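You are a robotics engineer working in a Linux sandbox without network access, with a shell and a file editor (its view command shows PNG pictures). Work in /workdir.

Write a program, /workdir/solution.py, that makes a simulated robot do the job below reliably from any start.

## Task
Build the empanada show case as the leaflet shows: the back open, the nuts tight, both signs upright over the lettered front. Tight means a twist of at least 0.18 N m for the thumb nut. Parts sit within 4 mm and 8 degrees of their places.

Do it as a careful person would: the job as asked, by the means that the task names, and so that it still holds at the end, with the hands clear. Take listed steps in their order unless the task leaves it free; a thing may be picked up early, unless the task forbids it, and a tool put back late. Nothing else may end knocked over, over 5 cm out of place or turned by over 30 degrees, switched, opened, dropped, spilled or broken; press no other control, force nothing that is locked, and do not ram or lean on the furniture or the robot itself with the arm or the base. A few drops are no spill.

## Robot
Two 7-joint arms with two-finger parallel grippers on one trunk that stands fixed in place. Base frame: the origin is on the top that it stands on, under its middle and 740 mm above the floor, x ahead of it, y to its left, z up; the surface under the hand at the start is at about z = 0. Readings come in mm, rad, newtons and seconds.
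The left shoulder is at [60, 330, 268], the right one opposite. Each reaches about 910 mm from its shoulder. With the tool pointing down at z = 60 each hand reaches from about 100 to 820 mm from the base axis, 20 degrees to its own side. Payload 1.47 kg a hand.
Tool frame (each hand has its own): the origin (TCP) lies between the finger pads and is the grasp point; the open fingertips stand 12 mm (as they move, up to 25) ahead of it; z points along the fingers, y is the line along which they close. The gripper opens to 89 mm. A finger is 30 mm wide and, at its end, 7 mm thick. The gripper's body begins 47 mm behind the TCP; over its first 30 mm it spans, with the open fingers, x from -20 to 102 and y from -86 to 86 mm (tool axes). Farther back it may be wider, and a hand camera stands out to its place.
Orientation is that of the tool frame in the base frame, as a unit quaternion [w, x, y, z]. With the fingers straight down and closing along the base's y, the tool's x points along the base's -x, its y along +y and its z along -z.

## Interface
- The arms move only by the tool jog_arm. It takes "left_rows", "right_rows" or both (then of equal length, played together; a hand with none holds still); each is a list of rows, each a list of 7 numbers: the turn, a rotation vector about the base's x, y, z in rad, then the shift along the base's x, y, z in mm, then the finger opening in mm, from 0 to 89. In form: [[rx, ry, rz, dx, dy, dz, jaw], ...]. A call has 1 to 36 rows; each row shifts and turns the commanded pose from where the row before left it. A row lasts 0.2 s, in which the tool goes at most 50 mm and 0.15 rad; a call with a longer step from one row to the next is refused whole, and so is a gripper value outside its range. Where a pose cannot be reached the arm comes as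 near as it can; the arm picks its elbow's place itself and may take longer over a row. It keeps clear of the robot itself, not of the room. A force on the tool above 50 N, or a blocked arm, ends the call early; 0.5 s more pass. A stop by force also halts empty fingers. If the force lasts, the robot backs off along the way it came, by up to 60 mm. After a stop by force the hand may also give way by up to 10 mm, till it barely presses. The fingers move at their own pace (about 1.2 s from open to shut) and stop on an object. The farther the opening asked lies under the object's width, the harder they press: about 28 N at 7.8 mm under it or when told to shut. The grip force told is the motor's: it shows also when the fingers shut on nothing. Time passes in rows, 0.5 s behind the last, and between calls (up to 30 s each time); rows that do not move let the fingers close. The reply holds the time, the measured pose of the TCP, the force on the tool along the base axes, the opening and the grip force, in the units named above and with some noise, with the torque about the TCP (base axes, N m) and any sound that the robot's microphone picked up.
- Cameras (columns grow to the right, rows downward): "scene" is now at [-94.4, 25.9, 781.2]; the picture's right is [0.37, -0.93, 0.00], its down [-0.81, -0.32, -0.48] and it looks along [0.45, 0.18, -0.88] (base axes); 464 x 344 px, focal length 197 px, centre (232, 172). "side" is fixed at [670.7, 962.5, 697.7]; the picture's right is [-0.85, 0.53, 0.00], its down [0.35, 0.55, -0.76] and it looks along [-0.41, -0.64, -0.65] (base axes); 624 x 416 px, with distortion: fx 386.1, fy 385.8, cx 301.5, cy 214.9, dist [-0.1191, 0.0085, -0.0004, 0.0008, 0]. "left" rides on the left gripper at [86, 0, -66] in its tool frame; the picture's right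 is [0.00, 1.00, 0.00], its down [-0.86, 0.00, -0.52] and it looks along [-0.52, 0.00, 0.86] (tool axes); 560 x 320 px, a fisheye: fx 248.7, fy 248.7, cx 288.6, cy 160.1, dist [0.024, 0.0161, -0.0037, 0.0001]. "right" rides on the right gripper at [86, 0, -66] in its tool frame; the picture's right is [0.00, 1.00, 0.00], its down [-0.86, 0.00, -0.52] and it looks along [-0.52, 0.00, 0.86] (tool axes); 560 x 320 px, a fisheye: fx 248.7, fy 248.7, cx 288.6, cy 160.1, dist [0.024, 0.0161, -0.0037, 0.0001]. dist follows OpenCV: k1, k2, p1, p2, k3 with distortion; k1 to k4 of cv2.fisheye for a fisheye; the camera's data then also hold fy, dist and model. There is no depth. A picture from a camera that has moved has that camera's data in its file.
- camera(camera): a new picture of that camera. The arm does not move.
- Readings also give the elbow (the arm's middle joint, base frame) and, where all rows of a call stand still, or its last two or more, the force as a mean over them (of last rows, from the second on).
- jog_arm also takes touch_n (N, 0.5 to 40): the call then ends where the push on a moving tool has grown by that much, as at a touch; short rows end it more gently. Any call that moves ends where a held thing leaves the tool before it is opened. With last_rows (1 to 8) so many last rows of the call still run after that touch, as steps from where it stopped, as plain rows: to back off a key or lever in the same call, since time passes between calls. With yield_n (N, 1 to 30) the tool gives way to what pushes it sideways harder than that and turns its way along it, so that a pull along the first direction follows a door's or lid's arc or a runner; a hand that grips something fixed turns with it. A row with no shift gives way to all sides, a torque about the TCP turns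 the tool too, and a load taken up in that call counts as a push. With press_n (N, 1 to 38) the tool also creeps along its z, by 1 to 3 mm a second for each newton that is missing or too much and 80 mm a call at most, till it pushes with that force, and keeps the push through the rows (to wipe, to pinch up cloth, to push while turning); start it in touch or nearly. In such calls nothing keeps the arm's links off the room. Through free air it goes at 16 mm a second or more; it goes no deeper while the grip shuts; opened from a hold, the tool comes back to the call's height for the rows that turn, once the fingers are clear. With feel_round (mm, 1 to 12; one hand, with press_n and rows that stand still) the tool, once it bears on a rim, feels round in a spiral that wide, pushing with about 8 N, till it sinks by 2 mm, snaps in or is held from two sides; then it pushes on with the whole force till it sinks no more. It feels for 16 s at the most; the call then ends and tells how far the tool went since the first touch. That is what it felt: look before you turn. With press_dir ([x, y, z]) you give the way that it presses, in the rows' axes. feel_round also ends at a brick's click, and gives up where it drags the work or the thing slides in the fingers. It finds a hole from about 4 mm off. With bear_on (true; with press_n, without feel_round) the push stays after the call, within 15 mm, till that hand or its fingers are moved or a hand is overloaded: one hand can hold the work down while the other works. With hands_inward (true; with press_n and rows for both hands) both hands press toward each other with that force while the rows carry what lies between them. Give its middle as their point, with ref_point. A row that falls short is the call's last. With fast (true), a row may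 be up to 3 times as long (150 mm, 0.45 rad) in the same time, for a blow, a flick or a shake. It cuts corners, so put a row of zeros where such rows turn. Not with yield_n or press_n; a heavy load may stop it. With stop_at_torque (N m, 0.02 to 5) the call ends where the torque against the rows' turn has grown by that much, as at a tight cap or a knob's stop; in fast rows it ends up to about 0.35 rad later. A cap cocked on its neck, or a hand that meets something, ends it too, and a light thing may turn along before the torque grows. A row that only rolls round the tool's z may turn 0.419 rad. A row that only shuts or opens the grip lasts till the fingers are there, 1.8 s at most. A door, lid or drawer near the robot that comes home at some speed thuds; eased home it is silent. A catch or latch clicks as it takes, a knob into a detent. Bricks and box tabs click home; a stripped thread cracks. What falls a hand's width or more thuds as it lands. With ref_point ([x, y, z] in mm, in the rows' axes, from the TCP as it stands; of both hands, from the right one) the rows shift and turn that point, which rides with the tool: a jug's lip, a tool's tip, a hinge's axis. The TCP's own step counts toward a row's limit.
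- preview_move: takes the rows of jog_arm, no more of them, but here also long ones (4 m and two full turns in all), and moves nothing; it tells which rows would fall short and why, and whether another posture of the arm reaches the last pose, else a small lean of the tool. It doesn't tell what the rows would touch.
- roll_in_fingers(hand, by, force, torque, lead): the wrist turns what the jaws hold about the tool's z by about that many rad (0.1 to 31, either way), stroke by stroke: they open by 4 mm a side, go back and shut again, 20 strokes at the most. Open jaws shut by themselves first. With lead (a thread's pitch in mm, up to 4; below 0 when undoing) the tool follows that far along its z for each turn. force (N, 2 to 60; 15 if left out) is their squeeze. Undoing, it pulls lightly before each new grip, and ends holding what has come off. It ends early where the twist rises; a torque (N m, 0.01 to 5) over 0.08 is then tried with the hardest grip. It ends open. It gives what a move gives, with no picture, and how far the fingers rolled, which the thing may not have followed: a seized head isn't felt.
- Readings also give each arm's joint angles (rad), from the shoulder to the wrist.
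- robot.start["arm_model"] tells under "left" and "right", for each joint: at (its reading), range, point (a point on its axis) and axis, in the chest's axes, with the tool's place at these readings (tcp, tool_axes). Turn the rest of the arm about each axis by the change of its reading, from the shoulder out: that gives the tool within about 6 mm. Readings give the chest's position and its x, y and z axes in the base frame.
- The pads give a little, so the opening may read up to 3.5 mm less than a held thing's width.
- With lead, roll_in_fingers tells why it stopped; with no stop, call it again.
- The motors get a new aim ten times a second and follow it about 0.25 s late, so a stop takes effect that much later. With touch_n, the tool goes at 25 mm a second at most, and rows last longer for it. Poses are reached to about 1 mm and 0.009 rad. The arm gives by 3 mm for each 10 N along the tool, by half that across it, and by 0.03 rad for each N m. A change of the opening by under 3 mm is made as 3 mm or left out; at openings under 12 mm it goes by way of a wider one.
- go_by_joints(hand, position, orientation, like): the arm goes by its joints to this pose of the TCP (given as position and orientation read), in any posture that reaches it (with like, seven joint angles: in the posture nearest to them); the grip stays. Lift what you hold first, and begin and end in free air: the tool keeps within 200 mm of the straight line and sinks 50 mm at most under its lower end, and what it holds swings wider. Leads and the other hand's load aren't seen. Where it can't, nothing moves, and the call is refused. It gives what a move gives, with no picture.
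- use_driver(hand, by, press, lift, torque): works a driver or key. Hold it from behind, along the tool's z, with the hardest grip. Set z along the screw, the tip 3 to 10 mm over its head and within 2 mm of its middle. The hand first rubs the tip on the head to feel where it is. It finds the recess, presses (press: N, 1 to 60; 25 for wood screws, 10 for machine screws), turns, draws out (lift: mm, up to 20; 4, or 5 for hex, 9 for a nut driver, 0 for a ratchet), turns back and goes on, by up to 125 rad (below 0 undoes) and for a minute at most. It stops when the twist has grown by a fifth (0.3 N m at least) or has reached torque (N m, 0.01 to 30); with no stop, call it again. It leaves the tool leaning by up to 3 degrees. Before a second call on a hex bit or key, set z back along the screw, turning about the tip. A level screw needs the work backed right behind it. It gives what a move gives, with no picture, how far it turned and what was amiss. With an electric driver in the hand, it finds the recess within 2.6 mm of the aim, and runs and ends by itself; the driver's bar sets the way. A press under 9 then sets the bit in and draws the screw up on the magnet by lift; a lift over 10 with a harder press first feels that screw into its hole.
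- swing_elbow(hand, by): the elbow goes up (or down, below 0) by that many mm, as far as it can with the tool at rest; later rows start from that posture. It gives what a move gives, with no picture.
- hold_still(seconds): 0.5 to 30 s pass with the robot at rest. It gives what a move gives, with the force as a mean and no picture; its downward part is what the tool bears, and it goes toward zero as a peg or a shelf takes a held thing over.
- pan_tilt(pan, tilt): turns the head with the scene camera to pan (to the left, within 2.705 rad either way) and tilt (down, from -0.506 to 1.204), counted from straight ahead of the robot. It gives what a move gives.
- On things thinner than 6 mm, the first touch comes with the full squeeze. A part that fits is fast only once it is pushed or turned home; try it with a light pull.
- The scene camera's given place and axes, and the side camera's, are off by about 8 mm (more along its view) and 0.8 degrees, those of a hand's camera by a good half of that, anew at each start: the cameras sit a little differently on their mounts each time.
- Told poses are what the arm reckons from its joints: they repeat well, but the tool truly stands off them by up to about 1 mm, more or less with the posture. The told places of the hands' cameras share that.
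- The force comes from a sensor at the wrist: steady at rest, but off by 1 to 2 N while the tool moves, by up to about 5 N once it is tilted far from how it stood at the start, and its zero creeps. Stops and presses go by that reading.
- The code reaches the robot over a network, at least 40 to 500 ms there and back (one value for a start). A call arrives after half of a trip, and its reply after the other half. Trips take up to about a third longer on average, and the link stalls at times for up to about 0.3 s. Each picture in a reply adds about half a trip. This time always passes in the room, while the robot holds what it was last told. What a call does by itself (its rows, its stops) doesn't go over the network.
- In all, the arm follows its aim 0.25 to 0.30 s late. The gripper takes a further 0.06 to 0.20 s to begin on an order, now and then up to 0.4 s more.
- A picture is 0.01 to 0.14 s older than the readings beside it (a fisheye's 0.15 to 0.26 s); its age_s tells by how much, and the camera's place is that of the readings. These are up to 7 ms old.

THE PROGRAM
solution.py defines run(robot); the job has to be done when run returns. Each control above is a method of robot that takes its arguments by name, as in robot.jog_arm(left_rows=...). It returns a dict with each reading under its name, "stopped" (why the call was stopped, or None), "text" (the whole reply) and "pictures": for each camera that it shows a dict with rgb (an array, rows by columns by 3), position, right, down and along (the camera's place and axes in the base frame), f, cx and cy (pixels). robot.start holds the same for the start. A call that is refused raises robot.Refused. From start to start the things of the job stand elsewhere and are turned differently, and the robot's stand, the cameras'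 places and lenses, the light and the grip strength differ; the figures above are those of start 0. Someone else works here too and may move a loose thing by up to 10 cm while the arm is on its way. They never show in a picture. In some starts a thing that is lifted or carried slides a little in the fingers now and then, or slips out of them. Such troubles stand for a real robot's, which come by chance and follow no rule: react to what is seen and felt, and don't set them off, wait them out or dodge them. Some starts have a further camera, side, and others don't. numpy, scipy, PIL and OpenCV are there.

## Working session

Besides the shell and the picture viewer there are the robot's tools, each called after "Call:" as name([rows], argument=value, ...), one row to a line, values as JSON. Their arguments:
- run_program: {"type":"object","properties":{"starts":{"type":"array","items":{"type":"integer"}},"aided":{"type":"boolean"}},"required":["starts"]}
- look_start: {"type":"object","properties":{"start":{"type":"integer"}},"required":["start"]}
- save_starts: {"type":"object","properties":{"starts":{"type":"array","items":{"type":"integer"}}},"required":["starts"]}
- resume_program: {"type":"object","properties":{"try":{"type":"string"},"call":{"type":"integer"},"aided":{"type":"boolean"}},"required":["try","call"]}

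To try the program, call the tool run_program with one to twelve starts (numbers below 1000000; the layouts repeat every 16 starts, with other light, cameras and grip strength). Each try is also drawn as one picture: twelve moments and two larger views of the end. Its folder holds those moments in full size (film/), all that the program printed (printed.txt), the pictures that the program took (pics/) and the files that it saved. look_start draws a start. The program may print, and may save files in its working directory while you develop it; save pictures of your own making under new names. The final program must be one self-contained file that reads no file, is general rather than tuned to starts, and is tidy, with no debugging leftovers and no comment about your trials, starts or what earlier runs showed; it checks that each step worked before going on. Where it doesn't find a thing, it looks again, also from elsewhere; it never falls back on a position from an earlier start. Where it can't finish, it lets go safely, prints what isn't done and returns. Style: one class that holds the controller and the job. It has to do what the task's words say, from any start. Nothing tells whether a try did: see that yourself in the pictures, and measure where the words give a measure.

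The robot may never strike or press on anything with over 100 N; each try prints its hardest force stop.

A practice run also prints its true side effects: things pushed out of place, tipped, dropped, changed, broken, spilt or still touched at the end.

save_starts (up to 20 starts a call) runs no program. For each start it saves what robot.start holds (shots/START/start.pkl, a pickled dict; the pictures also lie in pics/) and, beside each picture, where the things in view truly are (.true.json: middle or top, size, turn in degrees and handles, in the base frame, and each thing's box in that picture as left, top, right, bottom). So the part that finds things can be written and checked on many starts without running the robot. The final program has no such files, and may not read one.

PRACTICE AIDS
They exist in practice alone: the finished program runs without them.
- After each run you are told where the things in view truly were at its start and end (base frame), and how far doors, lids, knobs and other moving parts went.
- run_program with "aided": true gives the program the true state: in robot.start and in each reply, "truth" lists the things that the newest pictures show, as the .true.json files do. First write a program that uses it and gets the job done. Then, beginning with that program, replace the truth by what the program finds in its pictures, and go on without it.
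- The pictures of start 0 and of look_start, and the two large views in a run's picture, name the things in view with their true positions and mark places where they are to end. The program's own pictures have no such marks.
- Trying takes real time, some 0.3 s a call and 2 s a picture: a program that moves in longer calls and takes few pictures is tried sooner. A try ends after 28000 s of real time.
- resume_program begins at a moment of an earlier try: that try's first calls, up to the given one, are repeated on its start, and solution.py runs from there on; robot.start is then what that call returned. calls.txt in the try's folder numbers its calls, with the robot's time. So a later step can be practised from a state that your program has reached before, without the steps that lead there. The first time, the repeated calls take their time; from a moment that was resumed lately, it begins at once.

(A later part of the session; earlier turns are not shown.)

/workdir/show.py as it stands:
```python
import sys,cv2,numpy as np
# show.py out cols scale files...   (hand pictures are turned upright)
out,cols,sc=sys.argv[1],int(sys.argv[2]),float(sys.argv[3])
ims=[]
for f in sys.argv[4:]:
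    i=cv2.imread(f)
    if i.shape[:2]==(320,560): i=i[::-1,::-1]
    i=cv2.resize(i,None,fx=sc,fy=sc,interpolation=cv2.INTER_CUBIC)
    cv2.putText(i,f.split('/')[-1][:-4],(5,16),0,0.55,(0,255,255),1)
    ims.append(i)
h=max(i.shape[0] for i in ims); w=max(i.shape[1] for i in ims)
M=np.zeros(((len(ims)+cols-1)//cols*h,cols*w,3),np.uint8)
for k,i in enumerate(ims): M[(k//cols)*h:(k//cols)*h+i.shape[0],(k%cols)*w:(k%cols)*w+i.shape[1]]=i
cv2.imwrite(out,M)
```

```bash
cd /workdir && cat src/c_job.py src/dev.py
```

```text
    # ---------------------------------------------------------------- building

    def bring(self, place, entry):
        """Carries the held thing to just over the entry, the height at which it first meets the case."""
        kind = self.held.kind
        options = [self.case @ place @ pose(yaw=turn) @ inv(self.hold) for turn in ([0] if kind == 'roof' else turns(kind))]
        place = inv(self.case) @ self.go_over([options], self.opening) @ self.hold
        hover = pose(z=entry + 14 - place[2, 3])
        for close in (False, True)[:1 + (entry + GRASP[kind][0] < CRUISE - 70)]:
            view = self.look()
            self.track_held(view)
            hidden = kind in ('tray', 'roof') or (close and kind == 'tea light')
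            if not hidden and not self.track_case([view]):
                self.seek_case([view])
                raise Trouble('the case is not where it was')
            self.move(hover @ self.case @ place @ inv(self.hold))

    def above(self, level):
        """How far the held thing's underside is over a level."""
        return (self.tool() @ self.hold)[2, 3] - level

    def sink(self, level, force, step=3):
        """Lowers the held thing till it touches or is a little under a level; tells whether it got there."""
        if self.above(level) > -4:
            self.touch(pose(z=-self.above(level) - 5) @ self.aim, force, step)
        if self.above(level) > 2.5:  # it may have slid in the fingers
            self.track_held(self.look())
        return self.above(level) < 2.5

    def enter(self, entry):
        """Lowers the held thing into the mouth of its place, feeling round where it bears on the rim."""
        for radius in (3, 5):
            if self.sink(entry - 5, 3) or self.sink(entry - 5, 6, 2):
                return
            self.feel(radius)
        if not self.sink(entry - 5, 6, 2):
            raise Trouble(f'the {self.held.kind} found no way in')

    def settle(self, level, nudges=()):
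        """Lowers the held thing till it stands on its seat, nudging it where it catches."""
        if self.above(level) > 30:
            self.sink(level + 20, 7, 5)
        start = self.aim
        for nudge in (None, *nudges):
            if nudge is not None:
                self.move(pose(z=self.aim[2, 3] + 2 - start[2, 3]) @ start @ nudge)
            if self.sink(level, 6, 2):
                if self.above(level) < -3.5:
                    raise Trouble(f'the {self.held.kind} met no seat')
                return
        raise Trouble(f'the {self.held.kind} would not go home')

    def insert(self, place, entry):
        self.bring(place, entry)
        self.enter(entry)
        self.settle(place[2, 3])

    def set_light(self, place):
        self.insert(place, DECK + 6)

    def set_tray(self, place):
        self.bring(place, LEDGE + 9)
        self.settle(LEDGE, [pose(x, y, -10) for x, y in ((2.5, 0), (-2.5, 0), (0, 2.5), (0, -2.5))])

    def set_post(self, place):
        """Threads the post on its rod and brings its foot down inside the bracket at the deck's corner."""
        self.bring(place, ROD_TOP)
        self.enter(ROD_TOP)
        x, y, _ = self.aim[:3, :3].T @ self.case[:3, :3] @ -np.sign(place[:3, 3])  # inward, in the tool's axes
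        self.settle(DECK, [pose(roll=-lean * y, pitch=lean * x, yaw=turn)
                           for lean, turn in ((0.6, 0), (0.6, 2), (0.6, -2), (1.1, 0), (-0.5, 0))])

    def set_pane(self, place):
        """Dips one corner into its slot, slides it to the slot's back, and levels the pane into the other slot."""
        self.bring(place, EAVES + 10)
        half = SIZE[self.held.kind][0]
        corner = self.aim @ self.hold @ pose(x=half)
        corner[2, 3] = EAVES
        dip = np.degrees(4 / half)

        def posed(along, across, height, dip=dip, swing=0):
            return corner @ pose(along, across, height, yaw=swing) @ pose(pitch=dip) @ pose(x=-half) @ inv(self.hold)

        def dipped(tool):
            return at(inv(corner) @ tool @ self.hold, [half, 0, 0])

        self.move(posed(4, 8, 30), 10)
        if not self.touch(posed(4, 8, -6), 2, 3):  # down on the post: the pane may have slid in the fingers
            raise Trouble('the pane met no post')
        self.hold = pose(z=dipped(self.tool())[2]) @ self.hold
        self.follow([posed(4, 8, 3), posed(4, 8, 3), posed(-7, 8, 3), posed(-7, 8, 3)])
        self.move(posed(-7, 0, 3, swing=-dip), 4)  # the far end stays beside its rod
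        if not self.touch(posed(15, 0, 3, swing=-dip), 2, 1.2):  # along to the rod, which stands in the post's middle
            raise Trouble('the pane met no rod')
        along = dipped(self.tool())[0] - 5.5
        self.move(posed(along, 0, 3, swing=-dip))
        for across in SEARCH:
            self.move(posed(along, across, 3), 10)
            if not self.touch(posed(along, across, -4.5), 2, 2):
                break
        else:
            raise Trouble('the pane found no slot')
        self.touch(posed(along + 5, across, -4.5), 2, 1)
        along = dipped(self.aim)[0] - 0.3
        for swing in np.degrees(np.array(SEARCH) / (2 * half)):
            self.move(posed(along, across, -4.5, dip, swing), 2)
            self.touch(posed(along, across, -6, 0, swing), 2.5, 1)
            if at(self.tool() @ self.hold, [-half, 0, 0])[2] < EAVES - 3:
                break
        else:
            raise Trouble('the pane found no second slot')
        self.touch(posed(along - 0.7, across, -25, 0, swing), 4, 3)
        self.settle(DECK)

    def set_roof(self, place):
        """Threads the roof on the rods; it may catch once more where their thread ends."""
        self.bring(place, ROD_TOP)
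        self.enter(ROD_TOP)
        for turn in (0, 0.4, -0.8):
            if self.sink(EAVES, 6, 2):
                break
            self.move(self.aim @ pose(yaw=turn))
            self.feel(2)
        self.settle(EAVES)

    def set_sign(self, place):
        """Touches the roof with the sign, which may have slid in the fingers, then puts it in its holder."""
        self.bring(place, HOLDER_TOP + 8)
        over = self.aim
        self.move(pose(*15 * self.case[:3, 1]) @ over)
        if not self.touch(pose(z=-self.above(ROOF_TOP) - 6) @ self.aim, 2):
            raise Trouble('the sign met no roof')
        self.hold = pose(z=self.above(ROOF_TOP)) @ self.hold
        self.move(pose(z=HOLDER_TOP - ROOF_TOP + 4) @ self.aim)
        self.move(pose(z=self.aim[2, 3] - over[2, 3]) @ over, 10)
        self.enter(HOLDER_TOP)
        self.settle(ROOF_TOP)

    def set_nut(self, place):
        self.bring(place, ROD_TOP)
        for radius in (3, 4, 5):
            self.enter(ROD_TOP)
            over = self.aim
            caught = self.touch(over @ pose(y=4), 2.5, 1)  # a nut that is on its rod can't go sideways
            self.move(over)
            if caught:
                return self.screw(place)
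            self.feel(radius)
        raise Trouble('the nut found no rod')

    def screw(self, place):
        """Runs the nut down with long strokes of the wrist and a light grip, then tightens it slowly with a firm one."""
        nut, self.held = self.held, None
        grasp, width, _ = GRASP['nut']
        bearing, distance, *_ = self.polar(self.aim @ self.hold)
        height = self.tool()[2, 3]
        twists = np.arange(-165, 166, 5)
        fits = [place[1, 3] < 0 or self.upright(bearing, distance, height, t)[:3, 0] @ self.case[:3, 1] < 0.4 for t in twists]
        span = max((list(run) for fit, run in itertools.groupby(zip(twists, fits), key=lambda pair: pair[1]) if fit), key=len)
        first, last = span[-1][0], span[0][0]

        def stroke(start, end, level, step=23):
            count = int(abs(end - start) / step) + 1
            return [self.upright(bearing, distance, level, t) for t in np.linspace(start, end, count + 1)[1:]]

        firm, turned, torque = False, 0, TIGHT
        while turned < 12 * 360:
            end = max(last, first - 60) if firm else last
            height = max(ROOF_TOP + grasp + 0.5, height - PITCH * (first - end) / 360)
            turned += first - end
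            path = [self.aim, pose(z=9) @ self.aim, *stroke(self.polar(self.aim)[3], first, self.aim[2, 3] + 9)]
            path += [self.upright(bearing, distance, height, first)] * 2
            try:
                self.follow(path, [width + 8] * (len(path) - 1) + [0 if firm else width - 4])
                stopped = not self.follow(stroke(first, end, height, 2.5 if firm else 23), stop_at_torque=torque if firm else 0.1)
            except OutOfReach:
                first, last = first - 10, min(last + 10, first - 70)
                continue
            if not self.gripping():
                raise Trouble('the nut came off its rod')
            if firm and stopped:
                return
            firm, torque = stopped, max(0.2, torque - 0.01 * firm)  # a weak grip may slip short of the whole margin
            if turned > 8 * 360:  # it should be home by now: try it with a light pull
                self.held = nut
                if not self.touch(pose(z=16) @ self.aim, 4, 1.5):
                    raise Trouble('the nut did not catch its thread')
                self.held = None
        raise Trouble('the nut never came tight')

    def shows(self, kind, place, view, share):
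        """Tells whether a view bears out a share of the edges of a part where it belongs."""
        self.track_case([view])
        where, quality = self.fit(kind, self.case @ place, [view], (3, 3, 0, 0, 0, 0 if kind in ROUND else 2))
        return quality > share and apart(where, self.case @ place) < 4

    def in_place(self, kind, place):
        """Checks in a picture, and if in doubt from all round, that a part is where it belongs."""
        if kind in PANES:  # glass shows only from the side
            over = pose(z=CRUISE - DECK) @ self.case @ place
            with suppress(OutOfReach):
                self.go_over([[over @ pose(yaw=turn) @ pose(x=-70) @ DOWN for turn in (90, -90)]], self.jaw)
        return (self.shows(kind, place, self.look(), 0.45)
                or sum(self.shows(kind, place, view, 0.6) for view in self.look_round(self.case @ place)) > 1)

    def clear_hand(self):
        """Frees the hand after a mishap, setting down what it still holds."""
        if self.held:
            self.rise()
            self.set_down()
        self.cruise = CRUISE
        self.grip(self.opening)
        self.rise()

    def attempt(self, kind, place, method):
        self.fetch(kind)
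        for _ in range(2):
            try:
                method(place)
                break
            except Trouble as trouble:
                if not self.held:
                    raise
                print(f'{kind}: {trouble}')
                self.rise()
                if kind in PANES:  # it may have turned in the fingers
                    self.regrip()
        else:
            raise Trouble(f'the {kind} would not go in')
        self.release()
        self.built.append(Thing(kind, place))
        if not self.in_place(kind, place):
            self.built.pop()
            self.loose.append(Thing(kind, pose(z=1) @ self.case @ place))
            raise Trouble(f'the {kind} does not show in its place')

    def persist(self, kind, action, *arguments):
        """Tries an action on a kind of thing till it works, taking stock anew after each mishap."""
        self.tried, unsure = [], not self.stock(kind)
        for again in range(6):
            try:
                if again:
                    self.clear_hand()
                if unsure:
                    self.survey(kind)
                return action(*arguments)
            except (Trouble, self.robot.Refused) as trouble:
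                print(f'{kind}: {trouble}')
                unsure = not isinstance(trouble, OutOfReach)
        raise Trouble(f'the {kind} is not in place')

    def build_in(self, kind, place, method):
        """One step of the leaflet."""
        self.persist(kind, self.attempt, kind, place, method)

    def steps(self):
        yield from (('tea light', pose(x, 0, DECK), self.set_light) for x in RINGS)
        yield 'tray', pose(z=LEDGE), self.set_tray
        yield from (('post', pose(x, y, DECK), self.set_post) for x, y in RODS)
        yield 'long pane', pose(0, RODS[0][1], DECK), self.set_pane
        yield from (('short pane', pose(x, 0, DECK, yaw=90), self.set_pane) for x in (-RODS[0][0], RODS[0][0]))
        yield 'roof', pose(z=EAVES), self.set_roof
        yield from (('nut', pose(x, y, ROOF_TOP), self.set_nut) for x, y in RODS)
        yield from ((kind, pose(x, y, ROOF_TOP), self.set_sign) for kind, (x, y) in HOLDERS.items())

    def run(self):
        steps = list(self.steps())
        try:
            self.use('right')
            self.travel(self.upright(-65, 470, CRUISE + 85, 35))
            self.use('left')
            for kind, place, method in steps:
                self.build_in(kind, place, method)
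                if kind == 'tray':
                    with suppress(Trouble):
                        self.persist('nut', self.free_nuts)
                    self.clear_hand()
        except (Trouble, self.robot.Refused) as trouble:
            left = [kind for kind, *_ in steps[len(self.built):]]
            with suppress(Trouble, self.robot.Refused):
                self.clear_hand()
            print(f'Stopped: {trouble}. Not done:', ', '.join(left))
        else:
            print('The show case is built.')


def run(robot):
    Builder(robot).run()


# ======================================================================== development wrapper
import pickle, time, traceback
np.set_printoptions(precision=1, suppress=True, linewidth=250)
ALLROUND = lambda s: False; WALL = 5400; PROBE = False
NAMES = {'roof': 'show case roof', 'tray': 'warming tray', 'tea light': 'tea light', 'nut': 'thumb nut', 'post': 'slotted post',
         'base': 'show case base', 'black sign': 'black flavour sign', 'yellow sign': 'yellow flavour sign',
         'long pane': 'long pane', 'short pane': 'short pane'}


class Dev(Builder):
    def __init__(s, robot):
        s.log = open('log.txt', 'w'); s.views = []; s.fits = []; s.truth = []; s.known = {}; s.quiet = 0; s.wall = {}; s.t0 = time.time(); s.drop = None; s.states = []; s.anys = []
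        super().__init__(robot)

    def say(s, *a):
        print('%6.1f' % s.reading['time'], *a, file=s.log, flush=True)

    def call(s, control, **k):
        t0 = time.time()
        if t0 - s.t0 > WALL: raise KeyboardInterrupt
        try: r = super().call(control, **k); s.wall[control] = s.wall.get(control, 0) + time.time() - t0
        except s.robot.Refused as e:
            s.say('REFUSED', control, e, k.get('position')); raise
        extra = [l for l in r['text'].split('\n') if not l.startswith(('left_', 'right_', 'chest', 'time', 'head', 'stops so far', 'every row', 'left joints allow', 'right joints allow'))]
        extra = [l.split('; the commanded')[0].replace('the force on the tool changed by as much as was asked', 'TOUCH').replace(' (left hand)', '') for l in extra]
        if r.get('truth') is not None:
            s.truth = r['truth']['things'] if isinstance(r['truth'], dict) else r['truth']
        if control not in ('camera', 'hold_still', 'preview_move') or (extra and control != 'camera'):
            rows = k.get(s.hand + '_rows', [])
            opts = {a: b for a, b in k.items() if a not in ('left_rows', 'right_rows', 'position', 'orientation', 'like', 'hand')}
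            t = s.tool(); p = s.polar(t)
            loc = '' if s.case is None or apart(t, s.case) > 150 else 'case%s' % at(inv(s.case), t[:3, 3])[:2]
            s.say('  ', control[:4], len(rows) or '', opts or '', t[:3, 3], loc, 'tw%.0f' % p[3], 'e%.0f' % s.read('elbow')[2], 'j3 %.2f' % s.read('joint angles')[2], *([s.read('joint angles')] if 'out of reach' in r['text'] else []), 'w', s.read('width'),
                  'F', np.array(s.read('ft_force')), 'T', s.read('torque'), *extra)
        return r

    def look(s):
        v = super().look(); v.index = len(s.views)
        cv2.imwrite('v%03d.png' % v.index, v.lens['rgb'][:, :, ::-1])
        s.views.append(dict(lens={k: x for k, x in v.lens.items() if k != 'rgb'}, tool=v.tool, width=s.read('width'), truth=s.truth, time=s.reading['time'],
                            held=s.held and (s.held.kind, s.hold)))
        if s.held:
            k = s.held.kind; T = [t for t in s.truth if t['name'] == NAMES[k]]
            h = max(b[4] for b in bulk(k)) / 2; c = at(v.tool @ s.hold, [0, 0, h])
            if T:
                t = min(T, key=lambda t: norm(np.array(t['centre']) - c))
                s.say('   truth in hand', (np.array(t['centre']) - c) @ v.tool[:3, :3], 'tilt', t['tilt'])
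        return v

    def fit(s, kind, guess, views, doubt, frame=None):
        w, q = super().fit(kind, guess, views, doubt, frame)
        if s.quiet: return w, q
        held = bool(s.held and kind == s.held.kind and doubt[2])
        parts = kind; kind = kind if isinstance(kind, str) else 'base' if guess is s.case else kind[0][0]; kind = ('long pane' if abs(parts[0][1][0, 3]) < 1 else 'short pane') if kind == 'pane rack' and len(parts) == 1 else kind
        s.fits.append(dict(parts=parts, kind=kind, guess=guess, views=[v.index for v in views], doubt=doubt, frame=frame, held=held, where=w, q=q, mount=s.mount, white=s.white))
        f = guess if frame is None else frame
        d = difference(inv(f) @ guess, inv(f) @ w)
        if len(views) == 1 or kind in RACKS or kind == 'base' or kind.endswith('pane'): s.say(' fit#%d' % (len(s.fits) - 1), kind, 'v%d' % views[-1].index, 'q%.2f' % q, w[:2, 3], 'd', d[np.flatnonzero(doubt)], 'HELD' if held else s.versus(kind, w, views))
        return w, q

    def versus(s, kind, w, views):
        T = [t for v in views for t in s.views[v.index]['truth'] if t['name'] == NAMES.get(kind)]
        if not T: return ''
        c = at(w, [0, 0, max(b[4] for b in bulk(kind)) / 2 if kind != 'base' else 0])
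        t = min(T, key=lambda t: norm(t['centre'] - c)); m = 15 if kind in ROUND else 90
        return 'vs truth %s %.1f z%.0f tilt %s/%.0f' % (c - t['centre'], 0 if kind in ROUND else (heading(w) - t['yaw'] + m / 2) % m - m / 2, t['foot_top_z'][0], t['tilt'], np.degrees(np.arccos(np.clip(w[2, 2], -1, 1))))

    def fit_any(s, kind, rough, views):
        s.quiet += 1; w, q = super().fit_any(kind, rough, views); s.quiet -= 1
        s.fits.append(dict(parts=kind, kind=kind, guess=rough, views=[v.index for v in views], doubt=None, frame=None, held=False, where=w, q=q, mount=s.mount, white=s.white))
        s.anys.append((q, len(s.fits) - 1, w, views)); return w, q

    def rummage(s, kind, views, area, count, spacing):
        t0 = time.time(); r = super().rummage(kind, views, area, count, spacing)
        s.states.append(dict(kind=kind, views=[v.index for v in views], area=area, loose=[Thing(t.kind, t.where, t.slot) for t in s.loose], built=list(s.built), case=s.case, mount=s.mount, white=s.white))
        s.say(' rummage#%d' % (len(s.states) - 1), kind, 'v%d+%d' % (views[0].index, len(views)) if views else 'NO VIEWS', '%.0fs' % (time.time() - t0), *[middle(kind, w)[:3, 3] for w in r[:3]]); return r

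    def seek(s, kind, place):
        s.say(' seek', kind, place[:3, 3]); s.anys = []; super().seek(kind, place)
        for q, k, w, views in sorted(s.anys, key=lambda a: -a[0])[:2]: s.say('  any#%d' % k, 'q%.2f' % q, middle(kind, w)[:3, 3], s.versus(kind, w, views))
        for t in s.stock(kind):
            if not t.slot: s.say('  stock', kind, middle(kind, t.where)[:3, 3], 'z axis', t.where[:3, 2], s.versus(kind, t.where, s.anys[0][3]) if s.anys else '')

    def go_over(s, tools, opening, ignore=None, lift=0):
        t = super().go_over(tools, opening, ignore, lift)
        s.say(' chose', t[:3, 3], 'slant %.0f twist %.0f room %.0f berth %.0f strain %.0f' % (slant(t), s.polar(t)[3], s.room(at(t, hand_points(opening)), ignore), s.berth(at(t, hand_points(opening))).min(), s.strain(t))); return t

    def follow(s, path, jaws=None, **o):
        """Practice drop: opens the fingers after s.drop rows of a carry."""
        if s.held and s.drop is not None and not o:
            if s.drop < len(path):
                k, s.drop = s.drop, None; w = s.width
                path = (list(path) + [path[-1]] * 4)[:k + 4]; s.say('DROP', s.held.kind, path[k][:3, 3])
                held, s.held = s.held, None
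                super().follow(path, [s.jaw] * k + [min(89, w + 5)] * 4); s.held = held; s.grip(max(0, w - 9))
                return True
            s.drop -= len(path)
        return super().follow(path, jaws, **o)

    def layout(s):
        T = s.robot.start.get('truth') or []; T = T['things'] if isinstance(T, dict) else T
        L = [(400, 195), (408, 194), (390, 235), (374, 225), (388, 212), (413, 204), (376, 225), (392, 220), (414, 203), (399, 227), (390, 171), (358, 229), (404, 237), (369, 212), (396, 210), (399, 220)]
        return [int(norm(np.add(L, 0.5) - t['centre'][:2], axis=1).argmin()) for t in T if t['name'] == 'show case base'][0]

    def spot(s, kind, *a, **k):
        r = super().spot(kind, *a, **k); s.say(' spot', kind, *['%.2f%s' % (q, w[:2, 3]) for q, w in r]); return r

    def build_in(s, kind, place, method):
        s.say('=====', kind, place[:2, 3])
        try: super().build_in(kind, place, method)
        except Exception as e:
            print('GAVE UP', kind, '' if isinstance(e, Trouble) else traceback.format_exc(limit=-2)[-400:]); s.drop = None
            with suppress(Exception): s.clear_hand()

    def survey(s, wanted):
        n = len(s.views); s.say(' survey', wanted, 'v%d' % n); super().survey(wanted); seen = {}
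        for v in s.views[n:]:
            for t in v['truth']: seen[t['name'], tuple(t['centre'])] = t
        for t in seen.values():
            if t['tilt'] > 3 and t['name'] in NAMES.values(): s.say('TILTED', t['name'], t['centre'], 'case', at(inv(s.case), t['centre']), t['tilt'], t['foot_top_z'])
        if len(s.built): s.say(' stock', *['%s%s%s' % (t.kind, '*' * bool(t.astray), '' if t.slot else t.where[:2, 3].round()) for t in s.loose if t.kind not in RACKS])

    def take(s, thing):
        s.say(' take', thing.kind, thing.where[:3, 3], 'slant %.0f' % slant(thing.where), thing.slot or ''); super().take(thing)

    def screw(s, place):
        super().screw(place); s.call('hold_still', seconds=1); s.say('TORQUE', s.read('torque')[2], 'grip', s.read('gripper_force'))
        if PROBE:
            for _ in range(2): s.follow([s.aim @ pose(yaw=2.5 * k) for k in range(1, 7)]); s.say('SLIP', s.read('torque')[2])

    def scoop(s, thing, *a):
        s.say(' scoop', thing.kind, middle(thing.kind, thing.where)[:3, 3], 'normal', thing.where[:3, 1], *a); super().scoop(thing, *a)

    def drag(s, pane):
        s.say(' drag'); super().drag(pane); s.say(' dragged, brink %.0f' % s.brink)

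    def stand(s, slot=None):
        s.say(' stand', s.held.kind, slot or ''); super().stand(slot)

    def in_place(s, kind, place):
        r = super().in_place(kind, place)
        return r

    def steps(s):
        only = ONLY(s.layout()) if callable(ONLY) else ONLY
        return [step for k, step in enumerate(super().steps()) if only is None or k in only]


def run(robot):
    global print
    d = Dev(robot); plain = print
    def print(*a, **k):
        if 'file' not in k: d.say('PRINT', *a)
        plain(*a, **k)
    try: d.run()
    except KeyboardInterrupt: print('WALL')
    except Exception: print(traceback.format_exc(limit=-2)[-400:])
    d.say('END', 'wall %.0f' % (time.time() - d.t0), {k: int(v) for k, v in d.wall.items()}); plain('built', len(d.built)); plain('end', d.reading['time'], [t.kind for t in d.built][-1:])
    flat = lambda things: [(t.kind, t.where, t.slot) for t in things]
    pickle.dump((d.views, d.fits), open('log.pkl', 'wb')); pickle.dump([dict(x, loose=flat(x['loose']), built=flat(x['built'])) for x in d.states], open('states.pkl', 'wb'))
```

```bash
cd /workdir && ls runs | tail -15; cat x12.py; cat lg; for r in 136; do d=$(ls -d runs/039*$r* 2>/dev/null | head -1); echo $d; done; ls runs/039* | head -30
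```

```text
038_start133
038_start134
038_start135
039_start136
039_start137
039_start138
039_start139
039_start140
039_start141
039_start142
039_start143
039_start144
039_start145
039_start146
039_start148
WALL = 2700
def job(s):
    s.use('right'); s.travel(s.upright(-65, 470, CRUISE + 85, 35)); s.use('left')
    steps = list(Builder.steps(s)); n = s.layout(); rng = np.random.default_rng(n + 400)
    early = lambda: int(rng.integers(6, 12))
    def go(k, drop=None):
        if s.reading['time'] > 1100: return
        s.drop = drop; s.build_in(*steps[k]); s.drop = None
    def back(kind):
        s.fetch(kind); s.set_down()
    if n % 2 == 0:
        s.survey('long pane'); rack = s.stock('pane rack')[0].where; x, y = rack[:2, 3]
        spots = [(x - 130, y + 20), (x + 20, y + 150), (x + 110, y + 30), (x - 90, y + 100)]
        for j, kind in enumerate(('short pane', 'long pane', 'short pane')):
            if s.reading['time'] > 900: break
            s.say('=====', kind)
            try:
                s.persist(kind, s.fetch, kind)
                spot = spots[(n // 2 + j) % 4]; s.travel(pose(*(spot - s.aim[:2, 3])) @ s.aim)
                s.move(pose(z=-110) @ s.aim @ pose(roll=float(rng.uniform(-12, 12))))
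                s.drop = 0
                with suppress(Trouble): s.follow([s.aim] * 4)
                s.drop = None; s.clear_hand(); s.survey(kind); s.persist(kind, back, kind); print('OK', kind)
            except Trouble as e:
                print('GAVE UP', e); s.clear_hand(); s.loose = [t for t in s.loose if not (t.kind == kind and t.astray)]
    elif n % 4 == 1:
        for k in (3, 4, 5, 6): go(k, early())
    else:
        s.survey('tray')
        for d in (8, 11, 15):
            s.say('===== tray', d); s.drop = d
            with suppress(Trouble): s.fetch('tray'); s.bring(pose(z=LEDGE), LEDGE + 9)
            s.drop = None; s.clear_hand(); s.survey('tray')
        go(2); go(15, early()); go(16, early())
Dev.run = job
#!/bin/bash
sed -E -e 's/left joints allow a turn about the tool.s z of: \[[^]]*\]//; s/  */ /g; s/\[ /[/g; s/j3 [-0-9.]* //; s/\{.touch_n.: ([0-9.]*)\}/t\1/; s/stopped in row/stop/; s/, /,/g; s/jog_ //' "$@" | grep -v -E "fit#[0-9]* [a-z]* rack| spot "
runs/039_start136
runs/039_start136:
calls.txt
film
film.png
log.pkl
log.txt
pics
printed.txt
solution.py
states.pkl
v000.png
v001.png
v002.png
v003.png
v004.png
v005.png
v006.png
v007.png
v008.png
v009.png
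v010.png
v011.png
v012.png
v013.png
v014.png
v015.png
v016.png
v017.png
v018.png
v019.png
```

```bash
cd /workdir && for n in 136 138 140 143 145 139 146 148; do echo "--- $n"; head -30 runs/039_start$n/printed.txt | cut -c1-150 | grep -v "^ \|^Trace\|^$"; done; ./lg runs/039_start136/log.txt | grep -v -E " go_b | prev " | awk '$1>330' | cut -c1-170 | head -90
```

```text
--- 136
OK short pane
OK long pane
ace in ([(parts, pose())] if isinstance(parts, str) else parts)])
ValueError: need at least one array to concatenate
built 0
end 716.1 []
--- 138
OK short pane
long pane: the long pane found no way in
OK long pane
short pane: the short pane found no way in
short pane: the fingers met something at the short pane
short pane: the fingers missed the short pane
short pane: the fingers missed the short pane
short pane: the fingers missed the short pane
short pane: the fingers missed the short pane
GAVE UP the short pane is not in place
built 0
end 1017.4 []
--- 140
OK short pane
long pane: no long pane is in sight
long pane: no long pane is in sight
long pane: no long pane is in sight
long pane: no long pane is in sight
long pane: no long pane is in sight
long pane: no long pane is in sight
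GAVE UP the long pane is not in place
built 0
end 1285.7 []
--- 143
black sign: the black sign left the fingers
black sign: the arm could not reach
black sign: the arm could not reach
black sign: the arm could not reach
black sign: the arm could not reach
black sign: the arm could not reach
GAVE UP black sign 
yellow sign: the yellow sign left the fingers
yellow sign: the sign met no roof
yellow sign: the sign met no roof
yellow sign: the yellow sign would not go in
yellow sign: the sign met no roof
yellow sign: the sign met no roof
yellow sign: the yellow sign would not go in
yellow sign: the sign met no roof
yellow sign: the sign met no roof
yellow sign: the yellow sign would not go in
yellow sign: the sign met no roof
yellow sign: the sign met no roof
yellow sign: the yellow sign would not go in
yellow sign: the sign met no roof
yellow sign: the sign met no roof
yellow sign: the yellow sign would not go in
GAVE UP yellow sign 
built 1
end 1184.1 ['tray']
--- 145
post: the post left the fingers
post: the post is not where it was
post: the post left the fingers
post: the arm could not reach
post: the arm could not reach
post: the arm could not reach
GAVE UP post 
post: the arm could not reach
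post: the arm could not reach
post: the arm could not reach
post: the arm could not reach
post: the arm could not reach
post: the arm could not reach
GAVE UP post 
post: the arm could not reach
post: the arm could not reach
post: the arm could not reach
post: the arm could not reach
post: the arm could not reach
post: the arm could not reach
GAVE UP post 
post: the arm could not reach
post: the arm could not reach
post: the arm could not reach
post: the arm could not reach
post: the arm could not reach
post: the arm could not reach
GAVE UP post 
built 0
end 582.8 []
--- 139
tray: the arm could not reach
tray: the arm could not reach
tray: the arm could not reach
tray: the arm could not reach
tray: the arm could not reach
tray: the arm could not reach
GAVE UP tray 
black sign: the black sign left the fingers
black sign: the sign met no roof
black sign: the sign met no roof
black sign: the black sign would not go in
black sign: the sign met no roof
black sign: the sign met no roof
black sign: the black sign would not go in
black sign: the sign met no roof
black sign: the sign met no roof
black sign: the black sign would not go in
black sign: the sign met no roof
black sign: the sign met no roof
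black sign: the black sign would not go in
black sign: the sign met no roof
black sign: the sign met no roof
black sign: the black sign would not go in
GAVE UP black sign 
built 0
end 1491.9 []
--- 146
short pane: row 19 steps farther than a row can; nothing moved
short pane: row 19 steps farther than a row can; nothing moved
short pane: row 19 steps farther than a row can; nothing moved
short pane: row 19 steps farther than a row can; nothing moved
short pane: row 19 steps farther than a row can; nothing moved
short pane: row 19 steps farther than a row can; nothing moved
GAVE UP the short pane is not in place
long pane: the long pane found no way in
long pane: the long pane found no way in
long pane: the long pane found no way in
long pane: the fingers met something at the long pane
long pane: the fingers missed the long pane
long pane: the fingers missed the long pane
GAVE UP the long pane is not in place
built 0
end 1220.7 []
--- 148
short pane: the arm could not reach
short pane: the arm could not reach
short pane: the arm could not reach
short pane: the arm could not reach
short pane: the arm could not reach
short pane: the arm could not reach
GAVE UP the short pane is not in place
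ace in ([(parts, pose())] if isinstance(parts, str) else parts)])
ValueError: need at least one array to concatenate
built 0
end 391.2 []
 331.2 1 [230.6 697.4 205.1] tw18 e565 w 30.0 F [0.4 0. 0. ] T [0.0,0.06,0.01]
 332.8 3 [217. 698. 315.9] tw16 e562 w 30.0 F [0.3 0.2 -0.1] T [-0.03,0.04,-0.01]
 332.8 survey long pane v30
 367.6 fit#80 base v36 q0.77 [413.7 202.4] d [0.2 -0.1 0. ] vs truth [-0.3 -0.6 -84. ] -0.4 z0 tilt 0/0
 367.6 seek long pane [242.7 696. 101.8]
 374.8 1 [380. -0.7 370.5] tw46 e566 w 88.9 F [0.3 -0.1 -0.2] T [0.0,0.04,0.02]
 411.3 rummage#1 long pane v37+8 44s [284.7 710.9 16.6] [280.3 683.4 21.6] [288.1 739.3 13. ]
 411.3 any#106 q0.90 [284.4 711.4 17.2] vs truth [0.4 -0.6 0.2] 0.1 z0 tilt 90/90
 411.3 any#98 q0.90 [284.4 711.4 17.2] vs truth [0.4 -0.6 0.2] 0.1 z0 tilt 90/90
 411.3 stock long pane [284.4 711.4 17.2] z axis [-1. 0.1 0. ] vs truth [0.4 -0.6 0.2] 0.1 z0 tilt 90/90
 411.3 TILTED long pane [284.0,712.0,17.0] case [-503.6 -151.3 17. ] 90 [0.0,34.0]
 411.3 scoop long pane [284.4 711.4 17.2] normal [0. 0.2 1. ]
 441.8 chose [316.5 611.9 40.9] slant 50 twist -27 room 15 berth 235 strain 0
 444.1 3 [364.7 531.7 233. ] tw-13 e565 w 27.0 F [-0.2 -0.2 -0.6] T [0.07,0.02,-0.1]
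 445.9 3 [349.3 557.7 151.9] tw-18 e562 w 23.6 F [0.2 -0.1 -0.3] T [0.03,0.02,-0.06]
 447.4 2 [335.9 578. 82. ] tw-22 e550 w 23.6 F [-0.1 -0.1 -0.3] T [0.03,0.01,-0.08]
 448.5 1 [334.1 582.3 70.3] tw-22 e546 w 23.6 F [0.3 -0.2 -0.2] T [0.04,0.02,-0.06]
 452.8 16 t3 [316.2 611.6 41.2] tw-27 e537 w 23.6 F [0.2 -0.4 -0.2] T [0.04,0.02,-0.07]
 454.4 1 [316.7 611.5 41.9] tw-27 e536 w 16.3 F [0.1 -0.1 1.8] T [0.62,0.25,-0.1]
 458.1 13 [304.8 655.6 147.1] tw-32 e562 w 4.2 F [0. -0.2 -1.1] T [0.05,-0.01,-0.13]
 459.4 1 [305. 655.5 147.1] tw-32 e562 w 4.2 F [0.2 0.1 -1. ] T [0.03,0.03,-0.07]
 461.6 6 [305.1 655.8 177.9] tw-33 e565 w 4.2 F [0.1 -0.3 -1.6] T [-0.01,0.01,-0.08]
 464.0 7 [368.3 551.2 400. ] tw-15 e565 w 4.2 F [-0.1 -0.4 -1.5] T [-0.01,-0.02,-0.11]
 464.0 stand long pane 
 470.3 10 [356.2 548.6 399.1] tw-45 e488 w 4.2 F [0. -0.5 -1. ] T [0.02,0.09,0.0]
 471.9 swin {'by': 200} [356.4 548.5 399.9] tw-45 e503 [-0.316,-0.836,-0.127,2.457,-0.463,0.976,-0.517] w 4.2 F [0.1 -0.4 -1.2] T [0.02,0.08,0.01] left hand out of reach,
 475.0 10 [342.6 545.2 400.3] tw-84 e457 w 4.2 F [0.1 -0.4 -1.3] T [0.08,0.08,0.05]
 477.2 swin {'by': 200} [343.2 545.2 399.5] tw-84 e545 [-0.929,-0.552,-0.117,2.217,0.637,1.435,-2.018] w 4.2 F [-0.2 -0.4 -1. ] T [0.09,0.05,0.07] left hand out of reach,
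 480.2 10 [331.1 541.4 400.4] tw-128 e551 w 4.2 F [0.3 -0.3 -0.8] T [0.14,-0.02,-0.02]
 480.2 chose [330. 541.8 107. ] slant 55 twist -128 room 53 berth 236 strain 0
 482.4 3 [330.4 541.6 317.2] tw-128 e551 w 4.2 F [0.1 -0.5 -0.7] T [0.17,-0.04,0.0]
 484.0 3 [330.6 541.3 234.5] tw-128 e544 w 4.2 F [0.1 -0.5 -1.2] T [0.1,-0.04,0.0]
 485.5 2 [330.4 541.6 164.4] tw-128 e531 w 4.2 F [0. -0.4 -0.9] T [0.12,-0.06,0.03]
 486.7 1 [330.2 541.1 151.7] tw-128 e529 w 4.2 F [0.3 -0.5 -0.9] T [0.14,-0.04,-0.01]
 490.3 17 t2 [330.5 541.6 108.7] tw-128 e515 w 4.2 F [-0.4 -0.6 1. ] T [0.13,-0.03,0.04] stop 13: TOUCH
 492.1 1 [330.5 541.7 108.6] tw-128 e515 w 12.9 F [0.2 -0.4 0.2] T [0.03,-0.04,0.0]
 496.5 17 [330.5 441.5 105.2] tw-112 e557 w 12.9 F [0.3 -0.2 -0.5] T [0.03,0.04,0.01]
 498.3 1 [330.2 441.6 104.9] tw-112 e557 w 4.2 F [0.2 -0.3 -0.4] T [0.05,0.02,-0.02]
 500.6 6 [330. 440.6 314.4] tw-112 e533 w 4.2 F [0.1 -0.6 -1.4] T [0.1,0.0,0.0]
 500.6 stand long pane ('pane rack',0,45)
 506.6 25 [255.3 540.4 315.2] tw36 e519 w 4.2 F [-0.2 -0.7 -1.5] T [0.09,-0.03,-0.01]
 506.6 chose [254.9 541.1 113. ] slant 0 twist 36 room 4 berth 160 strain 0
 509.0 4 [254.8 540.6 159.1] tw36 e531 w 4.2 F [0.3 -0.2 -1.3] T [0.04,0.03,0.0]
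 512.3 16 t3 [255.1 540.9 130.6] tw36 e539 w 4.2 F [0.2 -0.4 -1.2] T [0.07,-0.01,-0.01] stop 12: TOUCH
 514.0 truth in hand [4.2 -0.5 -0.5] tilt 0
 516.6 9 t6 [255.6 540.5 129.2] tw36 e539 w 4.2 F [0.5 -0.4 -1.2] T [0.05,0.0,0.02] stop 4: TOUCH
 518.3 truth in hand [4. -0.1 -0.7] tilt 1
 522.9 3 {'press_n': 8,'feel_round': 3} [254.6 538.1 121. ] tw36 e535 w 4.2 F [0. -1.1 0.8] T [0.08,-0.03,0.02] the left tool went since the first touch: [-1.3,-3.0,-7.5]
 524.3 3 t3 [254.8 538.2 121. ] tw36 e535 w 4.2 F [0. -0.6 0.3] T [0.04,-0.01,0.02] stop 2: TOUCH
 525.8 truth in hand [4.6 0.1 -0.7] tilt 6
 528.1 5 t6 [254.9 538.1 121. ] tw36 e535 w 4.2 F [0.1 -0.7 0. ] T [0.06,0.01,0.03] stop 3: TOUCH
 529.7 truth in hand [4.6 0.1 -0.7] tilt 6
 538.7 3 {'press_n': 8,'feel_round': 5} [256. 536.9 112.3] tw36 e547 w 4.2 F [-0.1 -0.7 0.8] T [0.1,-0.01,0.01] the left tool went since the first touch: [0.7,-1.4,-8.6] 
 540.1 5 t2 [256.1 536.9 112.3] tw36 e547 w 4.2 F [0. -0.5 0.3] T [0.08,0.01,0.01] stop 2: TOUCH
 541.8 1 [256.1 536.8 112.3] tw36 e546 w 30.0 F [0. -0.3 -0.4] T [0.05,-0.02,0.0]
 543.4 3 [255.6 537.9 142.2] tw36 e538 w 30.0 F [0.3 -0.4 -0.4] T [0.06,0.03,0.0]
 545.4 5 [253.5 542.7 314.5] tw35 e524 w 30.0 F [0. -0.4 -0.4] T [0.06,-0.01,0.0]
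 545.4 PRINT OK long pane
 545.4 ===== short pane
 545.4 take short pane [204.9 501.7 8. ] slant 0 ('pane rack',45,0)
 547.2 chose [204.9 501.7 113. ] slant 0 twist 33 room 4 berth 110 strain 0
 549.2 fit#110 short pane v49 q0.91 [207.6 501.1] d [2.7 -0.6 -0.7] vs truth [-0.4 -0.9 0. ] -0.5 z8 tilt 0/0
 551.9 4 [207. 501.1 165.8] tw33 e496 w 30.0 F [0.1 -0.3 0.1] T [0.03,0.01,-0.01]
 553.3 fit#111 short pane v50 q0.54 [209.8 500.6] d [2.2 -0.6 0. ] vs truth [1.8 -1.4 0. ] -0.4 z8 tilt 0/0
 555.2 1 [209.9 500.2 166.5] tw34 e497 w 30.0 F [0. -0.2 -0.6] T [0.04,-0.02,-0.01]
 558.5 11 t5 [209.9 500.8 113. ] tw34 e517 w 30.0 F [0.3 -0.1 0. ] T [0.02,0.04,0.0]
 560.5 1 [209.9 500.8 113.1] tw34 e517 w 4.2 F [0. -0.3 0.2] T [0.05,0.04,0.01]
 562.6 5 [209.9 500.7 139.2] tw34 e505 w 4.2 F [0.1 -0.3 -0.9] T [0.05,-0.01,-0.01]
 564.7 5 [209.5 500. 315.1] tw34 e493 w 4.2 F [0.2 0.1 -0.6] T [0.0,0.02,0.0]
 567.0 6 [320.6 576.9 315.6] tw39 e558 w 4.2 F [0.3 -0.4 -0.8] T [0.06,0.03,0.0]
 568.6 3 [319.8 577. 206.2] tw39 e558 w 4.2 F [0.3 0. -1.2] T [0.0,0.03,0.0]
 568.6 DROP short pane [320.1 577. 205. ]
 570.4 4 [319.8 576.9 205.3] tw39 e558 w 8.0 F [0.4 -0.3 -0.3] T [0.05,0.04,0.02]
 571.9 1 [319.8 576.9 205.3] tw39 e558 w 0.0 F [0.3 0. -0.3] T [0.0,0.02,0.01]
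 573.7 1 [319.8 576.9 205.3] tw39 e558 w 30.0 F [0.2 -0.2 -0.2] T [0.04,0.01,0.01]
 575.3 3 [306.5 578.4 315.5] tw37 e550 w 30.0 F [0.1 -0.5 -0.1] T [0.07,0.0,0.01]
 575.3 survey short pane v51
 611.7 fit#112 base v57 q0.78 [413.9 202.4] d [-0.1 0.2 -0.1] vs truth [-0.1 -0.6 -84. ] -0.5 z0 tilt 0/0
 611.7 seek short pane [332.7 575.1 101.8]
 617.2 1 [380.3 -0.2 370. ] tw46 e566 w 88.9 F [0.3 -0.3 -0.3] T [0.04,0.03,0.03]
 655.4 rummage#2 short pane v58+8 10s [427.9 572.5 23.4] [423.8 555.7 28. ] [420.6 585.5 28.2]
 655.4 any#138 q0.91 [427.4 573. 23.4] vs truth [0.4 0. 0.4] 0.3 z4 tilt 87/87
 655.4 any#130 q0.91 [427.4 573. 23.4] vs truth [0.4 0. 0.4] 0.3 z4 tilt 87/87
 655.4 stock short pane [427.4 573. 23.4] z axis [1. -0.2 0. ] vs truth [0.4 0. 0.4] 0.3 z4 tilt 87/87
 655.4 TILTED short pane [427.0,573.0,23.0] case [-370.8 -3.2 23. ] 87 [4.0,42.0]
 655.4 scoop short pane [427.4 573. 23.4] normal [0. 0.3 1. ]
 655.4 drag
 672.5 1 [178.6 531.6 324.7] tw136 e499 w 0.0 F [0.3 0.1 -0.1] T [-0.01,0.03,0.01]
 677.9 7 [-200.3 600.5 50.2] tw46 e558 w 0.0 F [0.1 0.1 -0.4] T [-0.01,0.0,0.02]
 681.4 12 t3 [-200.3 600.3 14.4] tw46 e549 w 0.0 F [0.4 -0.1 -0.5] T [0.01,0.06,0.01]
```

```bash
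cd /workdir && ./lg runs/039_start136/log.txt | grep -v -E " go_b | prev " | awk '$1>680' | cut -c1-200 | head -30; cat runs/039_start136/printed.txt | tail -5; ls runs/039_start136/film; python3 show.py tmp/a.png 3 1 runs/039_start136/v058.png runs/039_start136/v060.png runs/039_start136/v062.png runs/039_start136/v064.png runs/039_start136/v037.png runs/039_start136/v041.png
```

```text
 681.4 12 t3 [-200.3 600.3 14.4] tw46 e549 w 0.0 F [0.4 -0.1 -0.5] T [0.01,0.06,0.01]
 688.1 36 t3 [-95.3 600.6 15. ] tw60 e561 w 0.0 F [-0.2 0. -0.2] T [0.01,0.06,0.0] stop 28: TOUCH
 689.7 1 [-105.3 599.8 15. ] tw59 e560 w 0.0 F [0.6 -0.2 -0.2] T [0.04,0.08,0.02]
 697.4 8 [-104.5 599.6 315.2] tw59 e544 w 0.0 F [0.5 -0.2 -0.3] T [0.03,0.07,0.0]
 702.5 chose [427.4 573. 48.9] slant 0 twist -135 room 7 berth 286 strain 0
 705.2 6 [427.4 573.1 78.8] tw-135 e550 w 49.8 F [0.3 0.1 0.2] T [-0.01,0.03,0.01]
 708.4 13 t3 [428. 573.3 53.6] tw-135 e544 w 49.8 F [0.1 -0.2 0.9] T [0.02,0.03,-0.01] stop 11: TOUCH
 711.8 36 {'press_n': 6} [194.3 654.3 23.2] tw169 e553 w 49.8 F [0.6 -1.2 1.9] T [0.08,0.03,0.01] stop 12: the force on the tool passed its limit at 50 N (the readings are from after the stop)
 714.6 8 [194.4 655. 314.8] tw169 e430 w 49.8 F [0.5 0. -0.2] T [-0.01,0.07,0.01]
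 716.1 PRINT ace in ([(parts,pose())] if isinstance(parts,str) else parts)])
 return _nx.concatenate(arrs,0,dtype=dtype,casting=casting)
 ~~~~~~~~~~~~~~~^^^^^^^^^^^^^^^^^^^^^^^^^^^^^^^^^^^^^^^
ValueError: need at least one array to concatenate
 716.1 END wall 1262 {'jog_arm': 417,'go_by_joints': 231,'hold_still': 101,'camera': 137,'preview_move': 8,'swing_elbow': 12}
           ~~~~~~~~~~~~~~~^^^^^^^^^^^^^^^^^^^^^^^^^^^^^^^^^^^^^^^
ValueError: need at least one array to concatenate

built 0
end 716.1 []
00_0s.png
01_22s.png
02_45s.png
03_79s.png
04_133s.png
05_172s.png
06_216s.png
07_289s.png
08_361s.png
09_470s.png
10_583s.png
11_717s.png
```

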